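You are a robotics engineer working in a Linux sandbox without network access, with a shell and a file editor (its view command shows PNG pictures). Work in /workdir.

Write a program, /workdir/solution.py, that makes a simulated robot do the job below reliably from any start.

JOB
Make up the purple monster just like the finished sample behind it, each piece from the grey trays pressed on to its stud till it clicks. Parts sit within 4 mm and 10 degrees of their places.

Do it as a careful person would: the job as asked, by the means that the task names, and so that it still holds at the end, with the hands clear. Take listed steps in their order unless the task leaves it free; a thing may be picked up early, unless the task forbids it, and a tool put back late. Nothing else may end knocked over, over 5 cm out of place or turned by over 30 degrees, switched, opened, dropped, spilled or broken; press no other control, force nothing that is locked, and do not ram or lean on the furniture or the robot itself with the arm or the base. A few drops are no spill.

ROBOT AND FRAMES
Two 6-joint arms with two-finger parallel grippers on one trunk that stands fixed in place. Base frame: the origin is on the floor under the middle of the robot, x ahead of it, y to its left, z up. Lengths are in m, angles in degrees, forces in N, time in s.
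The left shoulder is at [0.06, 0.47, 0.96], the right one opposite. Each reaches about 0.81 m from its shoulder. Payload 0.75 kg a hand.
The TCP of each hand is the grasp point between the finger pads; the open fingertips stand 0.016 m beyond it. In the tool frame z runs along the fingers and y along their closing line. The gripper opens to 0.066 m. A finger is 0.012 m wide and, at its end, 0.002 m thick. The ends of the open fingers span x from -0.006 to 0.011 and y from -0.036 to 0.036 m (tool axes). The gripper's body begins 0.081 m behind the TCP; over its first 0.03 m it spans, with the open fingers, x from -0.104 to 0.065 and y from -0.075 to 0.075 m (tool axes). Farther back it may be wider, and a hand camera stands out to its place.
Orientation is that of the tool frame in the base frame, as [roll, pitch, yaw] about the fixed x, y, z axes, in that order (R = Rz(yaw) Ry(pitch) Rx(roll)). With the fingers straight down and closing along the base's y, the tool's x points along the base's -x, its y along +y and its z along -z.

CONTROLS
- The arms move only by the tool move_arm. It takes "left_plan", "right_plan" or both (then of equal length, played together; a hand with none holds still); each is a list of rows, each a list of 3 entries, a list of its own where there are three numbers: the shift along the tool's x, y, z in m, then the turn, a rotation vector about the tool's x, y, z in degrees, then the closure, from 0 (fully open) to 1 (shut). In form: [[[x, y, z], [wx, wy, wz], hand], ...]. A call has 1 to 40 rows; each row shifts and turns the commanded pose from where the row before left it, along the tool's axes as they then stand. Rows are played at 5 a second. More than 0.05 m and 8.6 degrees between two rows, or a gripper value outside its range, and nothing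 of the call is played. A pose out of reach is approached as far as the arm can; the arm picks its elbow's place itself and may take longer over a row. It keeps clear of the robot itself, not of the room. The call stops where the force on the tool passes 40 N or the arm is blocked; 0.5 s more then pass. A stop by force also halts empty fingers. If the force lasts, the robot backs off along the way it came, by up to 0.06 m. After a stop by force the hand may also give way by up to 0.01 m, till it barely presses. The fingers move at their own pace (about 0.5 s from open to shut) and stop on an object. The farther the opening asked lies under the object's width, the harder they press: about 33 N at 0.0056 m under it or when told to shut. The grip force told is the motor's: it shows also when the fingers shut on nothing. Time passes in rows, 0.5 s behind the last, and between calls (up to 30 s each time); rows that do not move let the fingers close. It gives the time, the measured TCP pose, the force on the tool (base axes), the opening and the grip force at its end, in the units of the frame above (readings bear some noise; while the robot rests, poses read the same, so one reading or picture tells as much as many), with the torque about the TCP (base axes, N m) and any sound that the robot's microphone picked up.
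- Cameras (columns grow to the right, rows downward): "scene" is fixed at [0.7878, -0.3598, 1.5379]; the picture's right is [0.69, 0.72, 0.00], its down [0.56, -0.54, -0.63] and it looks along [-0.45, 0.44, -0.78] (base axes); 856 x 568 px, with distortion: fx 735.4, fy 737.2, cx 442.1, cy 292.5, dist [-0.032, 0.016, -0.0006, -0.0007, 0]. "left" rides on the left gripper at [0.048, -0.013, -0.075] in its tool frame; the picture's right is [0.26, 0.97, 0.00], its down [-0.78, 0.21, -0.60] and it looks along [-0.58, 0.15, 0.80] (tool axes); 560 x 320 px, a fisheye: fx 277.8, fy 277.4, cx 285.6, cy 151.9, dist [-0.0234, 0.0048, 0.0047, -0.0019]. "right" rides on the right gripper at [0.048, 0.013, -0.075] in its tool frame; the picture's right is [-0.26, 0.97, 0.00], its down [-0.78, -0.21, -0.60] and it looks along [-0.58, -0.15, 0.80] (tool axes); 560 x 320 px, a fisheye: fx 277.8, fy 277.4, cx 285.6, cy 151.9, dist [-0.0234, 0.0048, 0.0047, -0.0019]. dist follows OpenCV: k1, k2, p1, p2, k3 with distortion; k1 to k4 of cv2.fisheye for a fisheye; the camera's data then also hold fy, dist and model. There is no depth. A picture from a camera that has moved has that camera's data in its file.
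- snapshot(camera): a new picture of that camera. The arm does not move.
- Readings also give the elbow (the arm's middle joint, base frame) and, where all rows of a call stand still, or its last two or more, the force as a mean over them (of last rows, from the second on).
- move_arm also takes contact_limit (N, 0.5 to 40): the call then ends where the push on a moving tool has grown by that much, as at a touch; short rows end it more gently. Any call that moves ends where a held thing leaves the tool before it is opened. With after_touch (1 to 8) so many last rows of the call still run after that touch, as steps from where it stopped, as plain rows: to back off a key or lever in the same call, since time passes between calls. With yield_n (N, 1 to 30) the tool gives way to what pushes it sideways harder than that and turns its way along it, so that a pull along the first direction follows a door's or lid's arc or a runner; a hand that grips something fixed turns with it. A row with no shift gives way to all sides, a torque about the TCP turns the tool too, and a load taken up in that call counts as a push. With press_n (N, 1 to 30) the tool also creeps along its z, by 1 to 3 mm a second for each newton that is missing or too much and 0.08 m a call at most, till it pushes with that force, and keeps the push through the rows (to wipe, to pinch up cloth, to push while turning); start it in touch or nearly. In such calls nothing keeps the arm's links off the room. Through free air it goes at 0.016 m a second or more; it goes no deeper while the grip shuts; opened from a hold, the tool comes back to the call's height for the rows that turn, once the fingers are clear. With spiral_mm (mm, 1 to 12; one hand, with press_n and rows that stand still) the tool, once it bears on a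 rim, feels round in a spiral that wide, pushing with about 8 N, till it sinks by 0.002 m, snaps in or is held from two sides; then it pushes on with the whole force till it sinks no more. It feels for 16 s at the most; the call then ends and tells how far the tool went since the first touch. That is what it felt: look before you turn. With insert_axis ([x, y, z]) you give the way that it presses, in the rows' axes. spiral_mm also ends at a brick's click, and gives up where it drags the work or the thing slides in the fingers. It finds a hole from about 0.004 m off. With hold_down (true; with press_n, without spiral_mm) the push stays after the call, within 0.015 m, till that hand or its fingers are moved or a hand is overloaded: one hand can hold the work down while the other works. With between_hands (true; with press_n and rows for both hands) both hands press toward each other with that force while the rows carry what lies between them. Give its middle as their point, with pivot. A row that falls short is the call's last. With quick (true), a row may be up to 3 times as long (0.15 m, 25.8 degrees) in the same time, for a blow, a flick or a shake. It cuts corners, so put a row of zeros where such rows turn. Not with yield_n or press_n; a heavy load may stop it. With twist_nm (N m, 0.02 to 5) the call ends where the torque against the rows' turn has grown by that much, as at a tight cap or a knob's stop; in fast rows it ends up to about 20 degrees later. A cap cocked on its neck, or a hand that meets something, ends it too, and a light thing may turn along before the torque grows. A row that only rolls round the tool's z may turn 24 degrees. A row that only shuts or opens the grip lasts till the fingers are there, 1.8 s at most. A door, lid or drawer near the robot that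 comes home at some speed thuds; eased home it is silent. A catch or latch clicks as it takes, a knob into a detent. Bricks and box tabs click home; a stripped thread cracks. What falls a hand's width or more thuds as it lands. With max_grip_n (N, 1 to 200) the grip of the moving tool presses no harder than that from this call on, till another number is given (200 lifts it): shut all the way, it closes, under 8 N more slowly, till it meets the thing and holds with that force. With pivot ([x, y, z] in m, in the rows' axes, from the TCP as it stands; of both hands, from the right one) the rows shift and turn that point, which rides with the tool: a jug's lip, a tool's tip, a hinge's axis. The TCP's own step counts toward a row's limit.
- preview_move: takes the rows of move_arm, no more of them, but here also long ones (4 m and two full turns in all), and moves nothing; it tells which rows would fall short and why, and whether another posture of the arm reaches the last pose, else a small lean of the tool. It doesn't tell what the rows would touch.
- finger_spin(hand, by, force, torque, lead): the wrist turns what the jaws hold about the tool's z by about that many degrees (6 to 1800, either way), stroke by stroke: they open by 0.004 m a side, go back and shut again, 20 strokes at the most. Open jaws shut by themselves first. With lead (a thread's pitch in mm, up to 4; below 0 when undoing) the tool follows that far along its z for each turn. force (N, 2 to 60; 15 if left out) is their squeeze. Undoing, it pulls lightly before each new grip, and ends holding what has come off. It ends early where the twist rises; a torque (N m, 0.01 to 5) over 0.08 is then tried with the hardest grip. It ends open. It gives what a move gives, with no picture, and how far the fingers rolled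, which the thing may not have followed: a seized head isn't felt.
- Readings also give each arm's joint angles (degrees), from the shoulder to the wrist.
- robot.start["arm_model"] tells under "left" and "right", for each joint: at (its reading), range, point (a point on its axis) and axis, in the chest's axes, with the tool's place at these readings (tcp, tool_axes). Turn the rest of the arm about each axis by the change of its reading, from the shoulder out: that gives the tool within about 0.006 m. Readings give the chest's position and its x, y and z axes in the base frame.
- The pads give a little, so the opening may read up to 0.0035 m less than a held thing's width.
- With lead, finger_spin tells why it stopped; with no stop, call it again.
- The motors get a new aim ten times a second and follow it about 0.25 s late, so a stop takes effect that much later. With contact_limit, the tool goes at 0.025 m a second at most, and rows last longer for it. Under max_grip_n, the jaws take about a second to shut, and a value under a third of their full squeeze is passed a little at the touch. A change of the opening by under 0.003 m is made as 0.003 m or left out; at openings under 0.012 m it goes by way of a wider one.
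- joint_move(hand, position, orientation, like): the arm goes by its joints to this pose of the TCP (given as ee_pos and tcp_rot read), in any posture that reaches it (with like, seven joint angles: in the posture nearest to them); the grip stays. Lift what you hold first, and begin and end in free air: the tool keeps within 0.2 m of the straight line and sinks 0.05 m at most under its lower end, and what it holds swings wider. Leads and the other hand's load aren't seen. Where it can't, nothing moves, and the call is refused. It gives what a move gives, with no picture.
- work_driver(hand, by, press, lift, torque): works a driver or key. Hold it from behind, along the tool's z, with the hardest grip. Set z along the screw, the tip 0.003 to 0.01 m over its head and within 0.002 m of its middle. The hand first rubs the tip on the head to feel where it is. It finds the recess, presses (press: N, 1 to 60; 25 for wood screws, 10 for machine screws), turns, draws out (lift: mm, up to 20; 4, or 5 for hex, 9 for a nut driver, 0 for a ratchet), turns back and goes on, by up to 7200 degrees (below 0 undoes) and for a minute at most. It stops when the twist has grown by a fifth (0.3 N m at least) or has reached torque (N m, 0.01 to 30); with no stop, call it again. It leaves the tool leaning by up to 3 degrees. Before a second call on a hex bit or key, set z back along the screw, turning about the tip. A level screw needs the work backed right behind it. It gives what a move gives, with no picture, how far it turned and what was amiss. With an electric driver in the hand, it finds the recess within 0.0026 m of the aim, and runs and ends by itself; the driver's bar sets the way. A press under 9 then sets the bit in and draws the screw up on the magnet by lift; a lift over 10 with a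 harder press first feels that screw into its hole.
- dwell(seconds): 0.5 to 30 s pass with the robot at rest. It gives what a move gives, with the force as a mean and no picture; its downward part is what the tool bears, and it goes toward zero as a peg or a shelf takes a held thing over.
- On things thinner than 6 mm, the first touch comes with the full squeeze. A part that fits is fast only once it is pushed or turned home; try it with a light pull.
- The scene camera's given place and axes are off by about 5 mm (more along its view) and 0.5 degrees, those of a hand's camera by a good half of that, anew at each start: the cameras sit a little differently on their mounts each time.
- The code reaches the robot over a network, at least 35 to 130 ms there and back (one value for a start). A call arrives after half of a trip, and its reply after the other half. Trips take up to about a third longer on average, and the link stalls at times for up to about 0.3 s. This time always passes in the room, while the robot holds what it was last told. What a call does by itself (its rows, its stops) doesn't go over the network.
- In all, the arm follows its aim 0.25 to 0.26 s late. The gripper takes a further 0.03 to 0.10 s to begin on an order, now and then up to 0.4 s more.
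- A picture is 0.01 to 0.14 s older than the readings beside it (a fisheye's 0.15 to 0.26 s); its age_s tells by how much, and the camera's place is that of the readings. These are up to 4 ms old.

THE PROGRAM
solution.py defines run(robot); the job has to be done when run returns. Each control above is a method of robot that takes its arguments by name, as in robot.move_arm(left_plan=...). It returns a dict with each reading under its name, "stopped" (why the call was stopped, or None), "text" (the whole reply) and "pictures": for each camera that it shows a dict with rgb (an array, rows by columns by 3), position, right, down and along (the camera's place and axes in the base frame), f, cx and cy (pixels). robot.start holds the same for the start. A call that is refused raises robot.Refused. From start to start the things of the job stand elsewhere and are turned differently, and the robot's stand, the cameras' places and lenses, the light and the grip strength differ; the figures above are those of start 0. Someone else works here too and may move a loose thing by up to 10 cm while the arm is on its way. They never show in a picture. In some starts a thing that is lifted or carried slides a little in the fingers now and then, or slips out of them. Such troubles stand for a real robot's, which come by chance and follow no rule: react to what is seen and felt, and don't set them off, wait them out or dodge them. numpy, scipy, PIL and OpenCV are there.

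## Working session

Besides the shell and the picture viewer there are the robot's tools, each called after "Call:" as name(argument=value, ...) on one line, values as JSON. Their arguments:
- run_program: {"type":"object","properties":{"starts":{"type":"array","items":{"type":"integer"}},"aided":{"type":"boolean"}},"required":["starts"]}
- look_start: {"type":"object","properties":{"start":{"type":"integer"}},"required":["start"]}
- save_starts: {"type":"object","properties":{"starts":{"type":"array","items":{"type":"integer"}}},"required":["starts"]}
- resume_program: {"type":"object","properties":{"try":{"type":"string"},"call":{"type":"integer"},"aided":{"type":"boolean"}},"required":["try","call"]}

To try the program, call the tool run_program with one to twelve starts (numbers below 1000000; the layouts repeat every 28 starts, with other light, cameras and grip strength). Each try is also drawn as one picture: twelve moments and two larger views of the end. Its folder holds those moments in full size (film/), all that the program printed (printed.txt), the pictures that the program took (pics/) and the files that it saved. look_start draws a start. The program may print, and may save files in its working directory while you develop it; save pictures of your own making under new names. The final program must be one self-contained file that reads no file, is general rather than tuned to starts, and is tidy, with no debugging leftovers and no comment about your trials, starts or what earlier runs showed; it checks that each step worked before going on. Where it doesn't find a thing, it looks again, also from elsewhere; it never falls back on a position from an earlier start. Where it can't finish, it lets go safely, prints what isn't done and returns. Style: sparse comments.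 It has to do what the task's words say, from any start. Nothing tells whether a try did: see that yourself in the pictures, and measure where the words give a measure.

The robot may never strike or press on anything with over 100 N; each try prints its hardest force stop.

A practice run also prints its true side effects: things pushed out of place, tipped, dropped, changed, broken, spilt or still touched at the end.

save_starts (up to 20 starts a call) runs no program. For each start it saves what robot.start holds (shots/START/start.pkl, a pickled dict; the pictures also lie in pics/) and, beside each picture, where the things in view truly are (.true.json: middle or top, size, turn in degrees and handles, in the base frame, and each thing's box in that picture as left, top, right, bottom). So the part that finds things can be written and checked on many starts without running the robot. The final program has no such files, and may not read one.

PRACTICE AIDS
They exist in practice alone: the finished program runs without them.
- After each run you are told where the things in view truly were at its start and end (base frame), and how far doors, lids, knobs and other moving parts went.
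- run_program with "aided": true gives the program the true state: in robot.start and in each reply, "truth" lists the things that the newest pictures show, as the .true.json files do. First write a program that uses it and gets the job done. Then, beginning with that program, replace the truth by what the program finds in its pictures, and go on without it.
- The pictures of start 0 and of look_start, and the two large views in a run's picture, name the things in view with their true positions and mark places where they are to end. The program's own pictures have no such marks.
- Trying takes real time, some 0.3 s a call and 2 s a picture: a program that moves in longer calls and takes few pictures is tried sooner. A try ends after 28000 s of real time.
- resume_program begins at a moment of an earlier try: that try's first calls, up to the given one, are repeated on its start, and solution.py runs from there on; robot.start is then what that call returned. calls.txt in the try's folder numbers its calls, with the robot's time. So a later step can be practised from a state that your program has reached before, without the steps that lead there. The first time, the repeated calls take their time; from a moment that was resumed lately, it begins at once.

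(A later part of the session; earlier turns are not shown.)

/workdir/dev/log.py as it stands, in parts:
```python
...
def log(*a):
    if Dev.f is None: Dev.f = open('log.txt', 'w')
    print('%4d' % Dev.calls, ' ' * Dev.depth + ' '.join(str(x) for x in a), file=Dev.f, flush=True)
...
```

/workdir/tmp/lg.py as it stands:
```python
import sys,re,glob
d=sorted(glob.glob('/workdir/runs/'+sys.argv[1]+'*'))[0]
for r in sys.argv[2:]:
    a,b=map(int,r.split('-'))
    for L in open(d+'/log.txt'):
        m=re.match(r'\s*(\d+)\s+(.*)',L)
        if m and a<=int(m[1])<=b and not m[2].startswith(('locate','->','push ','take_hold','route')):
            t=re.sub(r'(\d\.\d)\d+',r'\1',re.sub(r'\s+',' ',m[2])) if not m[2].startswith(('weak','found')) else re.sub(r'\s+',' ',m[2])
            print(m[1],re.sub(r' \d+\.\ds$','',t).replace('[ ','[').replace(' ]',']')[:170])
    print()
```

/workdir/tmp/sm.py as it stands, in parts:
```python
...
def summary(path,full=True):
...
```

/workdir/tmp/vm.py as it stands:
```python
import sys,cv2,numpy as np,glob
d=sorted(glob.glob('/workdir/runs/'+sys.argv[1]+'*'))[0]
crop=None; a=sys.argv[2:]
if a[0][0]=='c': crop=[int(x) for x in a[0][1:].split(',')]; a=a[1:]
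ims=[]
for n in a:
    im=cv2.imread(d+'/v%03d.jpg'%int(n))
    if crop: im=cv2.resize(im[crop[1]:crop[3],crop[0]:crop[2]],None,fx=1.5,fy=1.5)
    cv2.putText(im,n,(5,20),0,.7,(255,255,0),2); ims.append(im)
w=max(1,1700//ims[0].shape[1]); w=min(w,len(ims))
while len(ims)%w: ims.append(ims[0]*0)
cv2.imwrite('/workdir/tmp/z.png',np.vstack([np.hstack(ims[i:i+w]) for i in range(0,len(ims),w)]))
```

Call:
run_program(starts=[1,4,5,6,7,8,9,10,11,12], aided=true)

```text
start 1: the program ran to its end; ended at 3225 s after 1941 calls; force stops 0; side effects: none; picture: runs/022_start1/film.png
truly, at the start (base frame, m): monster body middle [0.502, 0.247, 0.771], turned 84.0 degrees; monster big eye middle [0.5, -0.081, 0.766], turned -99.0 degrees; monster nose middle [0.508, -0.026, 0.762], turned -99.0 degrees; monster small eye middle [0.446, 0.099, 0.765], turned -99.0 degrees; monster belly button middle [0.438, 0.045, 0.76], turned -99.0 degrees; monster horn middle [0.507, 0.655, 0.765], turned 97.0 degrees; monster ear middle [0.525, 0.087, 0.766], turned -99.0 degrees; monster yellow-handed arm middle [0.453, 0.507, 0.764], turned -79.0 degrees; monster red-footed leg middle [0.423, 0.67, 0.767], turned -79.0 degrees; monster small eye middle [0.43, -0.009, 0.765], turned -99.0 degrees; monster belly button middle [0.422, -0.064, 0.76], turned -99.0 degrees; monster horn middle [0.526, 0.562, 0.765], turned 97.0 degrees; monster ear middle [0.516, 0.028, 0.766], turned -99.0 degrees; monster red-handed arm middle [0.432, 0.615, 0.764], turned -79.0 degrees; monster yellow-footed leg middle [0.445, 0.562, 0.767], turned -79.0 degrees; face tray middle [0.473, 0.009, 0.755], turned -99.0 degrees
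truly, at the end (base frame, m): monster body middle [0.409, 0.238, 0.771], turned 151.0 degrees; monster big eye middle [0.389, 0.202, 0.808], turned 24.0 degrees; monster nose middle [0.406, 0.233, 0.804], turned -65.0 degrees; monster small eye middle [0.365, 0.228, 0.807], turned -92.0 degrees; monster belly button middle [0.446, 0.265, 0.801], turned -75.0 degrees; monster horn middle [0.386, 0.145, 0.771], turned 150.0 degrees; monster ear middle [0.328, 0.242, 0.771], turned 61.0 degrees; monster yellow-handed arm middle [0.493, 0.209, 0.771], turned -119.0 degrees; monster red-footed leg middle [0.423, 0.67, 0.767], turned -79.0 degrees; monster small eye middle [0.424, 0.195, 0.807], turned -83.0 degrees; monster belly button middle [0.413, 0.284, 0.801], turned -42.0 degrees; monster horn middle [0.342, 0.17, 0.771], turned -29.0 degrees; monster ear middle [0.454, 0.171, 0.771], turned -119.0 degrees; monster red-handed arm middle [0.34, 0.295, 0.771], turned 61.0 degrees; monster yellow-footed leg middle [0.437, 0.339, 0.771], turned -29.0 degrees; limb tray middle [0.467, 0.591, 0.755], turned -79.0 degrees
Trouble: the body is not where it was.
Trouble: the body is not where it was.
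Trouble: the body does not come to lie right.
Trouble: the body does not come to lie right.
Trouble: the body does not come to lie right.
Trouble: the body does not come to lie right.
Trouble: the body does not come to lie right.
Trouble: the body does not come to lie right.
Trouble: the body does not come to lie right.
Trouble: the body does not come to lie right.
Trouble: the body does not come to lie right.
Trouble: the body does not come to lie right.
Trouble: the body does not come to lie right.
Trouble: the body does not come to lie right.
Trouble: the body does not come to lie right.
Trouble: the body does not come to lie right.
Trouble: the body does not come to lie right.
Trouble: the body does not come to lie right.
Trouble: the body does not come to lie right.
Trouble: the body does not come to lie right.
Trouble: the body does not come to lie right.
Trouble: the body does not come to lie right.
Not done: red-footed leg

start 4: the program ran to its end; ended at 1375 s after 630 calls; force stops 0; side effects: none; picture: runs/022_start4/film.png
truly, at the start (base frame, m): monster body middle [0.446, 0.205, 0.771], turned -171.0 degrees; monster big eye middle [0.419, -0.19, 0.766], turned -78.0 degrees; monster nose middle [0.407, -0.136, 0.762], turned -78.0 degrees; monster small eye middle [0.305, -0.039, 0.765], turned -78.0 degrees; monster belly button middle [0.317, -0.093, 0.76], turned -78.0 degrees; monster horn middle [0.392, 0.568, 0.765], turned 93.0 degrees; monster ear middle [0.384, -0.023, 0.766], turned -78.0 degrees; monster yellow-handed arm middle [0.328, 0.424, 0.764], turned -83.0 degrees; monster red-footed leg middle [0.309, 0.588, 0.767], turned -83.0 degrees; monster small eye middle [0.328, -0.147, 0.765], turned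 -78.0 degrees; monster belly button middle [0.339, -0.201, 0.76], turned -78.0 degrees; monster horn middle [0.404, 0.473, 0.765], turned 93.0 degrees; monster ear middle [0.396, -0.082, 0.766], turned -78.0 degrees; monster red-handed arm middle [0.314, 0.533, 0.764], turned -83.0 degrees; monster yellow-footed leg middle [0.323, 0.479, 0.767], turned -83.0 degrees; face tray middle [0.362, -0.114, 0.755], turned -78.0 degrees
truly, at the end (base frame, m): monster body middle [0.386, 0.136, 0.771], turned -169.0 degrees; monster big eye middle [0.393, 0.096, 0.808], turned -98.0 degrees; monster nose middle [0.387, 0.131, 0.804], turned -50.0 degrees; monster small eye middle [0.358, 0.101, 0.807], turned -49.0 degrees; monster belly button middle [0.397, 0.181, 0.801], turned -52.0 degrees; monster horn middle [0.428, 0.051, 0.771], turned 11.0 degrees; monster ear middle [0.321, 0.088, 0.771], turned 101.0 degrees; monster yellow-handed arm middle [0.469, 0.169, 0.771], turned -79.0 degrees; monster red-footed leg middle [0.391, 0.242, 0.771], turned 11.0 degrees; monster small eye middle [0.425, 0.113, 0.807], turned -135.0 degrees; monster belly button middle [0.359, 0.174, 0.801], turned -40.0 degrees; monster horn middle [0.379, 0.041, 0.771], turned -169.0 degrees; monster ear middle [0.464, 0.115, 0.771], turned -79.0 degrees; monster red-handed arm middle [0.297, 0.136, 0.771], turned 101.0 degrees; monster yellow-footed leg middle [0.342, 0.232, 0.771], turned 11.0 degrees; limb tray middle [0.347, 0.507, 0.755], turned -83.0 degrees
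truly, parts that move: row counter button slides from 0 (shut) to 4 (open) mm: -0 at the start, -0 to -0 on the way, -0 at the end
All pieces are on.

start 5: the program ran to its end; ended at 3680 s after 1864 calls; force stops 0; side effects: none; picture: runs/022_start5/film.png
truly, at the start (base frame, m): monster body middle [0.533, 0.153, 0.771], turned -152.0 degrees; monster big eye middle [0.533, -0.255, 0.766], turned -86.0 degrees; monster nose middle [0.529, -0.201, 0.762], turned -86.0 degrees; monster small eye middle [0.44, -0.092, 0.765], turned -86.0 degrees; monster belly button middle [0.445, -0.147, 0.76], turned -86.0 degrees; monster horn middle [0.54, 0.57, 0.765], turned 91.0 degrees; monster ear middle [0.52, -0.086, 0.766], turned -86.0 degrees; monster yellow-handed arm middle [0.472, 0.429, 0.764], turned -85.0 degrees; monster red-footed leg middle [0.458, 0.593, 0.767], turned -85.0 degrees; monster small eye middle [0.449, -0.202, 0.765], turned -86.0 degrees; monster belly button middle [0.453, -0.257, 0.76], turned -86.0 degrees; monster horn middle [0.549, 0.476, 0.765], turned 91.0 degrees; monster ear middle [0.525, -0.146, 0.766], turned -86.0 degrees; monster red-handed arm middle [0.462, 0.538, 0.764], turned -85.0 degrees; monster yellow-footed leg middle [0.469, 0.484, 0.767], turned -85.0 degrees; face tray middle [0.487, -0.174, 0.755], turned -86.0 degrees
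truly, at the end (base frame, m): monster body middle [0.45, 0.098, 0.771], turned 58.0 degrees; monster big eye middle [0.415, 0.12, 0.808], turned -77.0 degrees; monster nose middle [0.444, 0.102, 0.804], turned -100.0 degrees; monster small eye middle [0.406, 0.085, 0.807], turned -76.0 degrees; monster belly button middle [0.475, 0.06, 0.801], turned -116.0 degrees; monster horn middle [0.385, 0.169, 0.771], turned -122.0 degrees; monster ear middle [0.47, 0.437, 0.766], turned 43.0 degrees; monster yellow-handed arm middle [0.416, 0.015, 0.771], turned 148.0 degrees; monster red-footed leg middle [0.523, 0.023, 0.771], turned -122.0 degrees; monster small eye middle [0.442, 0.143, 0.807], turned 159.0 degrees; monster belly button middle [0.495, 0.092, 0.801], turned -152.0 degrees; monster horn middle [0.358, 0.126, 0.771], turned -122.0 degrees; monster ear middle [0.381, 0.056, 0.771], turned 148.0 degrees; monster red-handed arm middle [0.51, 0.164, 0.771], turned -32.0 degrees; monster yellow-footed leg middle [0.549, 0.065, 0.771], turned -122.0 degrees; limb tray middle [0.497, 0.511, 0.755], turned -84.0 degrees
Trouble: the second ear does not go on.
Trouble: the second ear does not go on.
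Trouble: the second ear does not go on.
Trouble: the second ear does not go on.
Trouble: the fingers missed the body.
Trouble: the body is not where it was.
Trouble: the second ear does not go on.
Trouble: the second ear does not go on.
Trouble: the second ear does not go on.
Trouble: no hand can take the second horn.
Trouble: the second horn is not where it was.
Trouble: the second horn is not where it was.
Trouble: the left arm stopped: stopped in row 6 (left hand): the held thing left the tool; the commanded pose is now the measured one.
Trouble: the body is not where it was.
Trouble: the second ear does not go on.
Trouble: the second ear does not go on.
Trouble: the second ear does not go on.
Not done: first horn, second horn, second ear

start 6: the program ran to its end; ended at 1359 s after 623 calls; force stops 0; side effects: none; picture: runs/022_start6/film.png
truly, at the start (base frame, m): monster body middle [0.502, 0.246, 0.771], turned -14.0 degrees; monster big eye middle [0.42, -0.209, 0.766], turned -92.0 degrees; monster nose middle [0.422, -0.155, 0.762], turned -92.0 degrees; monster small eye middle [0.346, -0.037, 0.765], turned -92.0 degrees; monster belly button middle [0.344, -0.092, 0.76], turned -92.0 degrees; monster horn middle [0.491, 0.551, 0.765], turned 81.0 degrees; monster ear middle [0.426, -0.04, 0.766], turned -92.0 degrees; monster yellow-handed arm middle [0.399, 0.424, 0.764], turned -95.0 degrees; monster red-footed leg middle [0.414, 0.588, 0.767], turned -95.0 degrees; monster small eye middle [0.342, -0.147, 0.765], turned -92.0 degrees; monster belly button middle [0.34, -0.202, 0.76], turned -92.0 degrees; monster horn middle [0.484, 0.457, 0.765], turned 81.0 degrees; monster ear middle [0.424, -0.1, 0.766],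 turned -92.0 degrees; monster red-handed arm middle [0.408, 0.534, 0.764], turned -95.0 degrees; monster yellow-footed leg middle [0.406, 0.479, 0.767], turned -95.0 degrees; face tray middle [0.383, -0.123, 0.755], turned -92.0 degrees
truly, at the end (base frame, m): monster body middle [0.375, 0.125, 0.771], turned -173.0 degrees; monster big eye middle [0.379, 0.084, 0.808], turned -74.0 degrees; monster nose middle [0.375, 0.119, 0.804], turned -120.0 degrees; monster small eye middle [0.344, 0.091, 0.807], turned -70.0 degrees; monster belly button middle [0.388, 0.169, 0.801], turned -75.0 degrees; monster horn middle [0.361, 0.03, 0.771], turned -173.0 degrees; monster ear middle [0.307, 0.08, 0.771], turned 97.0 degrees; monster yellow-handed arm middle [0.46, 0.151, 0.771], turned -83.0 degrees; monster red-footed leg middle [0.387, 0.229, 0.771], turned 7.0 degrees; monster small eye middle [0.412, 0.099, 0.807], turned -164.0 degrees; monster belly button middle [0.351, 0.164, 0.801], turned -59.0 degrees; monster horn middle [0.41, 0.036, 0.771], turned -173.0 degrees; monster ear middle [0.451, 0.097, 0.771], turned -83.0 degrees; monster red-handed arm middle [0.285, 0.13, 0.771], turned 97.0 degrees; monster yellow-footed leg middle [0.338, 0.223, 0.771], turned 7.0 degrees; limb tray middle [0.435, 0.501, 0.755], turned -95.0 degrees
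All pieces are on.

start 7: the program ran to its end; ended at 1792 s after 838 calls; force stops 0; side effects: none; picture: runs/022_start7/film.png
truly, at the start (base frame, m): monster body middle [0.552, 0.253, 0.771], turned -21.0 degrees; monster big eye middle [0.527, -0.126, 0.766], turned -90.0 degrees; monster nose middle [0.527, -0.071, 0.762], turned -90.0 degrees; monster small eye middle [0.448, 0.044, 0.765], turned -90.0 degrees; monster belly button middle [0.448, -0.011, 0.76], turned -90.0 degrees; monster horn middle [0.531, 0.616, 0.765], turned 79.0 degrees; monster ear middle [0.528, 0.044, 0.766], turned -90.0 degrees; monster yellow-handed arm middle [0.432, 0.493, 0.764], turned -98.0 degrees; monster red-footed leg middle [0.456, 0.656, 0.767], turned -98.0 degrees; monster small eye middle [0.447, -0.066, 0.765], turned -90.0 degrees; monster belly button middle [0.447, -0.121, 0.76], turned -90.0 degrees; monster horn middle [0.518, 0.522, 0.765], turned 79.0 degrees; monster ear middle [0.527, -0.016, 0.766], turned -90.0 degrees; monster red-handed arm middle [0.447, 0.602, 0.764], turned -98.0 degrees; monster yellow-footed leg middle [0.441, 0.547, 0.767], turned -98.0 degrees; face tray middle [0.487, -0.041, 0.755], turned -90.0 degrees
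truly, at the end (base frame, m): monster body middle [0.436, 0.191, 0.771], turned 152.0 degrees; monster big eye middle [0.417, 0.155, 0.808], turned -26.0 degrees; monster nose middle [0.433, 0.186, 0.804], turned -52.0 degrees; monster small eye middle [0.392, 0.181, 0.807], turned -82.0 degrees; monster belly button middle [0.473, 0.219, 0.801], turned -74.0 degrees; monster horn middle [0.414, 0.098, 0.771], turned 152.0 degrees; monster ear middle [0.356, 0.194, 0.771], turned 62.0 degrees; monster yellow-handed arm middle [0.521, 0.163, 0.771], turned -118.0 degrees; monster red-footed leg middle [0.507, 0.269, 0.771], turned -28.0 degrees; monster small eye middle [0.452, 0.148, 0.807], turned -58.0 degrees; monster belly button middle [0.44, 0.237, 0.801], turned -67.0 degrees; monster horn middle [0.37, 0.122, 0.771], turned -28.0 degrees; monster ear middle [0.483, 0.125, 0.771], turned -118.0 degrees; monster red-handed arm middle [0.367, 0.247, 0.771], turned 62.0 degrees; monster yellow-footed leg middle [0.463, 0.293, 0.771], turned -28.0 degrees; limb tray middle [0.472, 0.569, 0.755], turned -98.0 degrees
truly, parts that move: counter reset button slides from 0 (shut) to 4 (open) mm: -0 at the start, -0 to -0 on the way, -0 at the end
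Trouble: the body is not where it was.
Trouble: the body is not where it was.
All pieces are on.

start 8: the program ran to its end; ended at 1504 s after 674 calls; force stops 0; side effects: none; picture: runs/022_start8/film.png
truly, at the start (base frame, m): monster body middle [0.485, 0.264, 0.771], turned -161.0 degrees; monster big eye middle [0.433, -0.204, 0.766], turned -97.0 degrees; monster nose middle [0.44, -0.149, 0.762], turned -97.0 degrees; monster small eye middle [0.375, -0.025, 0.765], turned -97.0 degrees; monster belly button middle [0.368, -0.08, 0.76], turned -97.0 degrees; monster horn middle [0.464, 0.627, 0.765], turned 93.0 degrees; monster ear middle [0.455, -0.035, 0.766], turned -97.0 degrees; monster yellow-handed arm middle [0.399, 0.484, 0.764], turned -83.0 degrees; monster red-footed leg middle [0.382, 0.648, 0.767], turned -83.0 degrees; monster small eye middle [0.361, -0.134, 0.765], turned -97.0 degrees; monster belly button middle [0.354, -0.189, 0.76], turned -97.0 degrees; monster horn middle [0.476, 0.533, 0.765], turned 93.0 degrees; monster ear middle [0.447, -0.095, 0.766], turned -97.0 degrees; monster red-handed arm middle [0.386, 0.593, 0.764], turned -83.0 degrees; monster yellow-footed leg middle [0.395, 0.539, 0.767], turned -83.0 degrees; face tray middle [0.404, -0.114, 0.755], turned -97.0 degrees
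truly, at the end (base frame, m): monster body middle [0.399, 0.141, 0.771], turned -166.0 degrees; monster big eye middle [0.409, 0.101, 0.808], turned -54.0 degrees; monster nose middle [0.4, 0.135, 0.804], turned -31.0 degrees; monster small eye middle [0.373, 0.104, 0.807], turned -77.0 degrees; monster belly button middle [0.407, 0.186, 0.801], turned -82.0 degrees; monster horn middle [0.397, 0.045, 0.771], turned 14.0 degrees; monster ear middle [0.337, 0.088, 0.771], turned 104.0 degrees; monster yellow-handed arm middle [0.48, 0.178, 0.771], turned -76.0 degrees; monster red-footed leg middle [0.398, 0.246, 0.771], turned 14.0 degrees; monster small eye middle [0.439, 0.12, 0.807], turned -169.0 degrees; monster belly button middle [0.37, 0.177, 0.801], turned -54.0 degrees; monster horn middle [0.445, 0.057, 0.771], turned 14.0 degrees; monster ear middle [0.478, 0.123, 0.771], turned -76.0 degrees; monster red-handed arm middle [0.31, 0.135, 0.771], turned 104.0 degrees; monster yellow-footed leg middle [0.35, 0.234, 0.771], turned 14.0 degrees; limb tray middle [0.42, 0.567, 0.755], turned -83.0 degrees
Trouble: the right hand missed the body.
Trouble: the body is not where it was.
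All pieces are on.

start 9: the program ran to its end; ended at 1344 s after 646 calls; force stops 0; side effects: none; picture: runs/022_start9/film.png
truly, at the start (base frame, m): monster body middle [0.5, 0.193, 0.771], turned 86.0 degrees; monster big eye middle [0.492, -0.185, 0.766], turned -97.0 degrees; monster nose middle [0.498, -0.131, 0.762], turned -97.0 degrees; monster small eye middle [0.432, -0.007, 0.765], turned -97.0 degrees; monster belly button middle [0.426, -0.062, 0.76], turned -97.0 degrees; monster horn middle [0.524, 0.506, 0.765], turned 74.0 degrees; monster ear middle [0.512, -0.017, 0.766], turned -97.0 degrees; monster yellow-handed arm middle [0.417, 0.39, 0.764], turned -102.0 degrees; monster red-footed leg middle [0.452, 0.552, 0.767], turned -102.0 degrees; monster small eye middle [0.419, -0.116, 0.765], turned -97.0 degrees; monster belly button middle [0.413, -0.171, 0.76], turned -97.0 degrees; monster horn middle [0.505, 0.413, 0.765], turned 74.0 degrees; monster ear middle [0.505, -0.076, 0.766], turned -97.0 degrees; monster red-handed arm middle [0.439, 0.498, 0.764], turned -102.0 degrees; monster yellow-footed leg middle [0.43, 0.444, 0.767], turned -102.0 degrees; face tray middle [0.462, -0.096, 0.755], turned -97.0 degrees
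truly, at the end (base frame, m): monster body middle [0.412, 0.156, 0.771], turned 162.0 degrees; monster big eye middle [0.399, 0.117, 0.808], turned -30.0 degrees; monster nose middle [0.41, 0.151, 0.804], turned -18.0 degrees; monster small eye middle [0.37, 0.138, 0.807], turned -92.0 degrees; monster belly button middle [0.443, 0.191, 0.801], turned -80.0 degrees; monster horn middle [0.407, 0.061, 0.771], turned -18.0 degrees; monster ear middle [0.332, 0.144, 0.771], turned 72.0 degrees; monster yellow-handed arm middle [0.5, 0.145, 0.771], turned -108.0 degrees; monster red-footed leg middle [0.467, 0.246, 0.771], turned -18.0 degrees; monster small eye middle [0.435, 0.117, 0.807], turned 171.0 degrees; monster belly button middle [0.406, 0.202, 0.801], turned -48.0 degrees; monster horn middle [0.36, 0.076, 0.771], turned -18.0 degrees; monster ear middle [0.469, 0.1, 0.771], turned -108.0 degrees; monster red-handed arm middle [0.333, 0.199, 0.771], turned 72.0 degrees; monster yellow-footed leg middle [0.419, 0.261, 0.771], turned -18.0 degrees; limb tray middle [0.462, 0.463, 0.755], turned -102.0 degrees
All pieces are on.

start 10: the program ran to its end; ended at 1321 s after 631 calls; force stops 0; side effects: none; picture: runs/022_start10/film.png
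truly, at the start (base frame, m): monster body middle [0.458, 0.243, 0.771], turned 91.0 degrees; monster big eye middle [0.421, -0.151, 0.766], turned -85.0 degrees; monster nose middle [0.416, -0.096, 0.762], turned -85.0 degrees; monster small eye middle [0.325, 0.01, 0.765], turned -85.0 degrees; monster belly button middle [0.331, -0.044, 0.76], turned -85.0 degrees; monster horn middle [0.397, 0.611, 0.765], turned 92.0 degrees; monster ear middle [0.405, 0.018, 0.766], turned -85.0 degrees; monster yellow-handed arm middle [0.329, 0.469, 0.764], turned -84.0 degrees; monster red-footed leg middle [0.314, 0.634, 0.767], turned -84.0 degrees; monster small eye middle [0.336, -0.099, 0.765], turned -85.0 degrees; monster belly button middle [0.341, -0.154, 0.76], turned -85.0 degrees; monster horn middle [0.406, 0.517, 0.765], turned 92.0 degrees; monster ear middle [0.411, -0.042, 0.766], turned -85.0 degrees; monster red-handed arm middle [0.318, 0.579, 0.764], turned -84.0 degrees; monster yellow-footed leg middle [0.326, 0.524, 0.767], turned -84.0 degrees; face tray middle [0.373, -0.07, 0.755], turned -85.0 degrees
truly, at the end (base frame, m): monster body middle [0.331, 0.181, 0.771], turned 162.0 degrees; monster big eye middle [0.319, 0.142, 0.808], turned -80.0 degrees; monster nose middle [0.329, 0.175, 0.804], turned -71.0 degrees; monster small eye middle [0.29, 0.162, 0.807], turned -78.0 degrees; monster belly button middle [0.362, 0.215, 0.801], turned -63.0 degrees; monster horn middle [0.327, 0.085, 0.771], turned -18.0 degrees; monster ear middle [0.251, 0.168, 0.771], turned 72.0 degrees; monster yellow-handed arm middle [0.42, 0.169, 0.771], turned -108.0 degrees; monster red-footed leg middle [0.386, 0.271, 0.771], turned -18.0 degrees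; monster small eye middle [0.354, 0.142, 0.807], turned -39.0 degrees; monster belly button middle [0.326, 0.226, 0.801], turned -75.0 degrees; monster horn middle [0.279, 0.1, 0.771], turned 162.0 degrees; monster ear middle [0.389, 0.124, 0.771], turned -108.0 degrees; monster red-handed arm middle [0.252, 0.223, 0.771], turned 72.0 degrees; monster yellow-footed leg middle [0.339, 0.286, 0.771], turned -18.0 degrees; limb tray middle [0.351, 0.552, 0.755], turned -84.0 degrees
truly, parts that move: row counter button slides from 0 (shut) to 4 (open) mm: -0 at the start, -0 to -0 on the way, -0 at the end
Trouble: the body is not where it was.
All pieces are on.

start 11: the program ran to its end; ended at 1721 s after 828 calls; force stops 0; side effects: none; picture: runs/022_start11/film.png
truly, at the start (base frame, m): monster body middle [0.49, 0.168, 0.771], turned 170.0 degrees; monster big eye middle [0.545, -0.173, 0.766], turned -89.0 degrees; monster nose middle [0.544, -0.118, 0.762], turned -89.0 degrees; monster small eye middle [0.463, -0.004, 0.765], turned -89.0 degrees; monster belly button middle [0.464, -0.059, 0.76], turned -89.0 degrees; monster horn middle [0.589, 0.52, 0.765], turned 82.0 degrees; monster ear middle [0.543, -0.003, 0.766], turned -89.0 degrees; monster yellow-handed arm middle [0.499, 0.392, 0.764], turned -94.0 degrees; monster red-footed leg middle [0.512, 0.556, 0.767], turned -94.0 degrees; monster small eye middle [0.464, -0.114, 0.765], turned -89.0 degrees; monster belly button middle [0.465, -0.169, 0.76], turned -89.0 degrees; monster horn middle [0.583, 0.426, 0.765], turned 82.0 degrees; monster ear middle [0.544, -0.063, 0.766], turned -89.0 degrees; monster red-handed arm middle [0.506, 0.502, 0.764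], turned -94.0 degrees; monster yellow-footed leg middle [0.504, 0.447, 0.767], turned -94.0 degrees; face tray middle [0.504, -0.089, 0.755], turned -89.0 degrees
truly, at the end (base frame, m): monster body middle [0.481, 0.139, 0.771], turned 70.0 degrees; monster big eye middle [0.442, 0.154, 0.808], turned -127.0 degrees; monster nose middle [0.475, 0.142, 0.804], turned -69.0 degrees; monster small eye middle [0.464, 0.182, 0.807], turned -138.0 degrees; monster belly button middle [0.513, 0.107, 0.801], turned -68.0 degrees; monster horn middle [0.403, 0.195, 0.771], turned 70.0 degrees; monster ear middle [0.472, 0.22, 0.771], turned -20.0 degrees; monster yellow-handed arm middle [0.465, 0.052, 0.771], turned 160.0 degrees; monster red-footed leg middle [0.568, 0.08, 0.771], turned -110.0 degrees; monster small eye middle [0.441, 0.118, 0.807], turned -53.0 degrees; monster belly button middle [0.527, 0.143, 0.801], turned -112.0 degrees; monster horn middle [0.385, 0.148, 0.771], turned -110.0 degrees; monster ear middle [0.422, 0.084, 0.771], turned 160.0 degrees; monster red-handed arm middle [0.526, 0.216, 0.771], turned -20.0 degrees; monster yellow-footed leg middle [0.585, 0.127, 0.771], turned -110.0 degrees; limb tray middle [0.534, 0.469, 0.755], turned -94.0 degrees
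Trouble: the body is not where it was.
Trouble: no hand can take the second ear.
Trouble: no hand can take the second ear.
Trouble: no hand can take the second ear.
Trouble: no hand can take the second ear.
All pieces are on.

start 12: the program ran to its end; ended at 1377 s after 676 calls; force stops 0; side effects: none; picture: runs/022_start12/film.png
truly, at the start (base frame, m): monster body middle [0.494, 0.3, 0.771], turned -83.0 degrees; monster big eye middle [0.522, -0.126, 0.766], turned -95.0 degrees; monster nose middle [0.527, -0.071, 0.762], turned -95.0 degrees; monster small eye middle [0.458, 0.05, 0.765], turned -95.0 degrees; monster belly button middle [0.453, -0.004, 0.76], turned -95.0 degrees; monster horn middle [0.569, 0.61, 0.765], turned 81.0 degrees; monster ear middle [0.537, 0.043, 0.766], turned -95.0 degrees; monster yellow-handed arm middle [0.476, 0.484, 0.764], turned -95.0 degrees; monster red-footed leg middle [0.493, 0.648, 0.767], turned -95.0 degrees; monster small eye middle [0.448, -0.059, 0.765], turned -95.0 degrees; monster belly button middle [0.443, -0.114, 0.76], turned -95.0 degrees; monster horn middle [0.561, 0.516, 0.765], turned 81.0 degrees; monster ear middle [0.532, -0.017, 0.766], turned -95.0 degrees; monster red-handed arm middle [0.486, 0.594, 0.764], turned -95.0 degrees; monster yellow-footed leg middle [0.483, 0.539, 0.767], turned -95.0 degrees; face tray middle [0.49, -0.038, 0.755], turned -95.0 degrees
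truly, at the end (base frame, m): monster body middle [0.437, 0.19, 0.771], turned 151.0 degrees; monster big eye middle [0.417, 0.154, 0.808], turned -104.0 degrees; monster nose middle [0.434, 0.185, 0.804], turned -105.0 degrees; monster small eye middle [0.393, 0.18, 0.807], turned -86.0 degrees; monster belly button middle [0.474, 0.217, 0.801], turned -74.0 degrees; monster horn middle [0.37, 0.122, 0.771], turned 151.0 degrees; monster ear middle [0.482, 0.123, 0.771], turned -119.0 degrees; monster yellow-handed arm middle [0.521, 0.161, 0.771], turned -119.0 degrees; monster red-footed leg middle [0.509, 0.267, 0.771], turned -29.0 degrees; monster small eye middle [0.452, 0.147, 0.807], turned -71.0 degrees; monster belly button middle [0.441, 0.236, 0.801], turned -72.0 degrees; monster horn middle [0.414, 0.097, 0.771], turned -29.0 degrees; monster ear middle [0.356, 0.194, 0.771], turned 61.0 degrees; monster red-handed arm middle [0.368, 0.247, 0.771], turned 61.0 degrees; monster yellow-footed leg middle [0.465, 0.291, 0.771], turned -29.0 degrees; limb tray middle [0.513, 0.561, 0.755], turned -95.0 degrees
Trouble: the fingers missed the first ear.
All pieces are on.
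```

```bash
cd /workdir/tmp && cp ../solution.py ../old/sol_022.py && python sm.py 022_start5 | cut -c1-260 | head -60
```

```text
== 022_start5
33 yellow-handed arm False: drag Lpick18 |4.0 2.9 2.9 2.8 2.8 2.8 2.6 1.4S 
85 first ear False: Rpick26 LOST26[second ear] down
105 first ear False: Lpick31 |6.0 5.6 1.5 1.0 0.7 0.5 -0.2 -1.9S 
142 first horn False: drag Lpick42 |4.8 5.0 1.3 1.2 1.2 1.1 1.1 0.3S 
193 second horn False: Lpick50 |3.5 1.8 1.8 1.8 1.9 1.7 0.7S 
231 red-handed arm False: drag Lpick61 |2.7 2.8 2.9 2.8 2.8 2.6 1.4S 
282 second ear False: Rpick69 down
302 second ear False: Rpick74 down
322 second ear False: Lpick79 down
342 second ear False: Lpick84 |9.6 9.6 9.7 9.8  |9.6 9.7 9.6 9.6  |9.4 9.5 9.5 9.3  |9.3 9.2 9.2 9.0  |9.5 9.4 8.9 9.1  |9.4 9.3 9.3 8.9  !!the second ear does not go on(425)
431 second ear True: down Lpick107 |9.1 9.1 9.0 10.2  |9.4 9.3 9.2 9.7  |8.9 8.8 8.8 9.0  |9.1 8.9 8.7 9.8  |8.7 8.7 8.6 9.2  |8.2 8.4 8.3 12.4  !!the second ear does not go on(521)
526 second ear True: down Lpick129 |9.3 9.3 9.3 10.1  |9.6 9.6 9.6 9.1  |9.1 8.9 8.8 8.7  |9.9 9.7 9.8 9.2  |9.3 9.3 9.1 9.1  |9.1 9.0 8.9 8.8  !!the second ear does not go on(614)
620 second ear True: down Lpick150 |10.1 9.9 9.3 10.6  |10.3 9.9 9.4 10.1  |9.7 9.4 8.9 6.2  |10.2 9.6 8.8 7.4  |10.0 9.7 9.0 5.6  |9.9 9.1 8.8 6.1  !!the second ear does not go on(719)
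725 red-footed leg False: down drag !!the fingers missed the body(743)
746 red-footed leg True: drag Lpick179 |3.7 2.4 2.3 1.9 1.4 1.1 -0.1S 
799 yellow-footed leg False: Lpick187 |2.8 2.0 1.9 1.6 1.3 0.1S 
834 inspect: LOST197[first small eye]
841 second ear False: drag Lpick201 |10.7 10.4 9.1 9.1  |9.4 7.2 3.8 0.0 -5.3 -5.8 -6.6 -4.0  LOST211[body] !!the body is not where it was(903)
908 second ear True: FIND body down Lpick216 |9.1 8.9 8.8 10.3  |9.0 8.8 8.8 9.5  |8.7 8.7 8.7 10.1  |9.3 9.4 9.3 10.5  |9.0 9.0 8.9 9.7  |9.5 9.2 9.0 9.5  !!the second ear does not go on(1003)
1009 second ear True: down Lpick240 |9.2 9.1 8.8 12.9  |9.6 9.3 9.2 11.1  |9.5 9.3 9.1 8.2  |9.6 9.4 9.1 8.3  |9.4 9.3 9.2 8.1  |9.3 9.2 9.0 8.7  !!the second ear does not go on(1109)
1115 second ear True: down Lpick263 |9.0 9.1 9.0 10.8  |9.3 9.1 9.1 10.5  |9.2 9.2 9.0 11.3  |9.4 9.3 9.3 10.5  |9.3 9.2 9.2 9.6  |9.0 8.8 8.8 9.3  !!the second ear does not go on(1205)
1211 inspect:
1220 second horn False: down FIND second horn drag LOST291[second horn] !!no hand can take the second horn(1245)
1247 second horn True: FIND second horn drag Lpick297 LOST297[second horn] !!the second horn is not where it was(1265)
1268 second horn True: FIND second horn drag drag LOST305[second horn] Lpick308 !!the second horn is not where it was(1303)
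1306 second horn True: FIND second horn drag STOPPED stopped in row 6 (left hand): the held thing left th(1320) !!the left arm stopped: stopped in row 6 (left hand): the held thing left the tool; the commanded pose is now the measured one(1320)
1325 second ear False: drag J LOST314[second horn] !!the body is not where it was(1328)
1330 second ear True: drag LOST316[first small eye] drag LOST319[second horn] Lpick322 J |9.8 9.7 9.7 9.9  |9.8 9.8 9.8 10.1  |9.3 9.3 9.4 9.4  |9.8 9.8 9.9 9.8  |9.1 9.0 9.0 9.3  |9.0 9.2 9.2 9.4  !!the second ear does not go on(1421)
1427 second ear True: down Lpick342 |9.3 9.3 9.3 9.1  |8.8 8.9 8.8 10.0  |8.5 8.4 8.4 10.1  |9.3 9.4 9.3 9.7  |9.2 9.2 9.2 9.6  |9.1 9.0 9.0 11.6  !!the second ear does not go on(1529)
1535 second ear True: down Lpick367 |9.4 9.4 9.4 10.1  |9.1 9.3 9.2 9.8  |8.9 8.9 9.1 9.8  |10.7 10.7 10.7 10.8  |10.4 10.6 10.6 10.3  |10.1 10.4 10.4 10.7  !!the second ear does not go on(1625)
1631 inspect:
1640 blue button False: down Rpick392 |3.8 0.3S 
1675 orange button False: Rpick399 |5.7 0.6 0.1S 
1699 nose False: Rpick406 |6.1 1.8 0.2S 
1735 big eye False: Rpick415 LOST420[first horn] |4.7 1.4 -0.2S 
1762 first small eye False: Rpick422 |8.5 8.2 8.2 9.0  |6.3 1.7 1.4 0.8S 
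1813 second small eye False: Rpick434 down
1832 second small eye False: Lpick439 LOST443[first horn] |1.6 0.9 -0.1S 
1859 inspect:
1864 END real 3043 cpu 324:
```

```bash
cd /workdir/tmp && for k in 7 8 10 11 12 4 6 9; do python sm.py 022_start$k x | cut -c1-240; done; python sm.py 022_start1/../022_start1 2>/dev/null | head -0; python - <<'EOF'
from sm import summary
for o in summary('/workdir/runs/022_start1/log.txt')[:14]: print(o[:220])
EOF
```

```text
== 022_start7
24 yellow-handed arm False: drag Lpick14 |2.7 2.6 2.4 2.1 1.9 0.8 0.0 -1.0 -27.3 12.7  LOST21[body] !!the body is not where it was(72)
260 first horn False: drag Lpick79 LOST84[body] !!the body is not where it was(293)
838 END real 1521 cpu 173:
== 022_start8
31 yellow-handed arm False: drag Lpick17 !!the right hand missed the body(60)
66 yellow-handed arm True: down LOST22[body] drag !!the body is not where it was(79)
674 END real 1271 cpu 175:
== 022_start10
26 red-handed arm False: drag LOST12[body] !!the body is not where it was(29)
631 END real 1137 cpu 116:
== 022_start11
24 red-handed arm False: drag LOST11[body] !!the body is not where it was(27)
85 second ear False: !!no hand can take the second ear(85)
88 second ear True: !!no hand can take the second ear(91)
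93 second ear True: !!no hand can take the second ear(95)
97 second ear True: !!no hand can take the second ear(99)
511 second ear False: Lpick126 |3.5 2.2 1.2 0.1 -1.0 -2.1 -3.8 -5.8 -7.5 10.8  |6.0 4.9 1.1 0.6 -0.5 -1.6 -3.0 -4.0 -5.2 -7.4 11.6  |7.3 7.0 6.4 10.0  |3.7 2.0 1.1 0.4 -0.1 -1.2 -2.2 -4.1 -5.3S 
828 END real 1405 cpu 130:
== 022_start12
74 first ear False: Lpick21 !!the fingers missed the first ear(83)
676 END real 1153 cpu 93:
== 022_start4
630 END real 1193 cpu 132:
== 022_start6
623 END real 1196 cpu 145:
== 022_start9
646 END real 1164 cpu 118:
26 red-handed arm False: drag LOST11[body] !!the body is not where it was(28)
30 red-handed arm True: FIND body drag Lpick17 |5.8 5.4 1.5 0.9 0.5 -0.1 -1.2 -1.6 -4.3S 
85 second ear False: Lpick25 down
106 second ear False: Lpick30 LOST36[body] !!the body is not where it was(130)
135 second ear True: FIND body down Lpick47 |5.3 2.0 1.0 0.5 0.0 -0.4 -1.3 -2.6 -3.8 -5.9S 
199 first horn False: drag drag Lpick61 |4.2 0.9 0.6 0.1 -0.6 -1.1 -1.8 -3.5S 
262 second horn False: Lpick69 |5.7 5.1 1.2 0.9 -0.1 -0.8 -1.7 -2.7 -4.5S 
298 yellow-handed arm False: drag Lpick80 |3.3 2.5 1.9 1.5 1.0 0.2 -0.9 -1.8 -3.7S 
350 first ear False: Lpick88 down
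370 first ear False: drag Lpick96 |5.5 4.8 4.2 3.6 -0.6 -1.1 -2.1 -3.1 -4.3S 
419 red-footed leg False: drag drag drag drag drag !!the body does not come to lie right(482)
484 red-footed leg True: drag drag drag drag drag !!the body does not come to lie right(546)
548 red-footed leg True: drag drag drag drag drag !!the body does not come to lie right(611)
613 red-footed leg True: drag drag drag drag drag !!the body does not come to lie right(677)
```

```bash
cd /workdir/tmp && python lg.py 022_start5 282-372 | head -60; python vm.py 022_start5 69 74 79 84 86 88
```

```text
282 look 68 left <497 188 827 h76 t1> tool 0.2 0.2 body 0.2 -0.3
282 advance second ear False
282 present second ear
282 station [second ear]
282 pick right second ear [0.5 0.3]
285 look 69 right <471 -74 831 h32 t20> tool 1.3 0.1 body 1.6 0.2
287 look 70 right <474 -71 799 h21 t20> tool 0.6 0.0 body 0.8 -0.0
291 arrive [-0.5 0.3 -0.8] 3
294 look 71 right <475 -73 816 h17 t20> tool 0.4 0.0 body 0.1 0.0 held [-1.0 -0.0 -0.9] 2.1 misfit [-38.3 -104.3 -225.6]
294 in hand [-8.4 -0.0 10.5] [0.9 0.0 -0.4] w 0.0
294 set_down right second ear
296 look 72 right <494 -94 811 h46 t25> tool 0.2 0.0 body 0.1 -0.0 held [0.0 -0.0 -0.0] 0.9 misfit [-34.5 -124.0 -237.0]
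298 arrive [-0.1 0.7 0.6] 1
302 look 73 right <492 -94 821 h46 t26> tool 0.4 0.2 body 0.0 0.0
302 advance second ear False
302 present second ear
302 station [second ear]
302 pick right second ear [0.7 0]
304 look 74 right <501 -84 840 h45 t1> tool 0.3 0.0 body 0.3 -0.0
306 look 75 right <499 -86 798 h45 t0> tool 0.2 0.0 body 0.5 -0.0
310 arrive [0.3 0.9 1.4] 3
313 look 76 right <500 -84 818 h44 t1> tool 0.3 0.0 body 0.1 0.0 held [-0.1 0.1 -0.0] 4.0 misfit [-37.6 -125.4 -228.0]
313 in hand [-7.8 0.1 9.6] [0.9 0. -0.2] w 0.0
313 set_down right second ear
315 look 77 right <490 -2 808 h-49 t20> tool 0.4 0.1 body 0.2 0.2 held [0.1 -0.0 0.0] 2.2 misfit [-29.9 -99.9 -161.3]
318 arrive [-1.0 1.5 3.0] 2
322 look 78 right <486 -1 820 h-49 t21> tool 0.5 0.2 body 0.3 0.1
322 advance second ear False
322 present second ear
322 station [second ear]
322 pick left second ear [5.4 0.3]
325 weak: body 1.00 [0.48 0.97]; first small eye 0.74 [0. 0.8]
325 look 79 left <488 8 833 h-46 t20> tool 0.8 0.2 body 0.5 -0.2
327 weak: body 1.00 [0.48 0.88]; first small eye 0.67 [0.4 0.64]
327 look 80 left <493 3 802 h-46 t20> tool 0.4 0.1 body 0.2 -0.0
329 arrive [-0.3 -0.9 0.0] 1
332 weak: body 1.00 [0.43 0.97]; first small eye 0.76 [0.25 0.82]
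332 look 81 left <493 5 816 h-46 t21> tool 0.3 0.1 body 0.1 -0.0 held [-0.8 -0.2 2.1] 0.4 misfit [-34.1 -102.5 -157.2]
332 in hand [-7.7 -0.2 14.8] [0.8 0. -0.4] w 0.0
332 set_down left second ear
335 look 82 left <527 424 816 h90 t26> tool 0.1 0.1 body 0.0 0.0 held [-0.1 0.0 0.3] 0.7 misfit [-35.1 -14.9 276.8]
338 arrive [-0.5 -0.1 2.1] 2
342 look 83 left <525 424 820 h90 t27> tool 0.4 0.1 body 0.0 0.0
342 advance second ear False
342 present second ear
342 station [second ear]
342 pick left second ear [-1.5 0]
344 weak: second ear 1.00 [0.81 0.]
344 look 84 left <527 433 832 h-90 t1> tool 0.6 0.1 body 0.1 0.0
346 weak: second ear 1.00 [0.81 0.]
346 look 85 left <526 438 795 h-90 t0> tool 0.1 0.0 body 0.0 -0.0
350 arrive [1.6 -1.8 0.0] 3
353 weak: second ear 1.00 [0.86 0.]
353 look 86 left <524 437 811 h-90 t0> tool 0.2 0.0 body 0.1 0.0 held [0.9 0.0 0.3] 4.1 misfit [-34.7 -6.7 291.4]
353 in hand [17.6 0.0 5.3] [-1. -0.0 -0.0] w 0.0
353 press_on left second ear
355 weak: second ear 1.00 [0.71 0.]
355 look 87 left <453 214 824 h76 t5> tool 0.3 0.1 body 0.6 -0.0 held [0.1 -0.0 -0.1] 1.1 misfit [-49.7 0.1 22.4]
355 hold_down second ear [<448 192 775 h75 t4> <453 214 824 h76 t5>]
357 look 88 right <391 71 852 h38 t45> tool 0.7 0.2 body 0.3 0.1
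```

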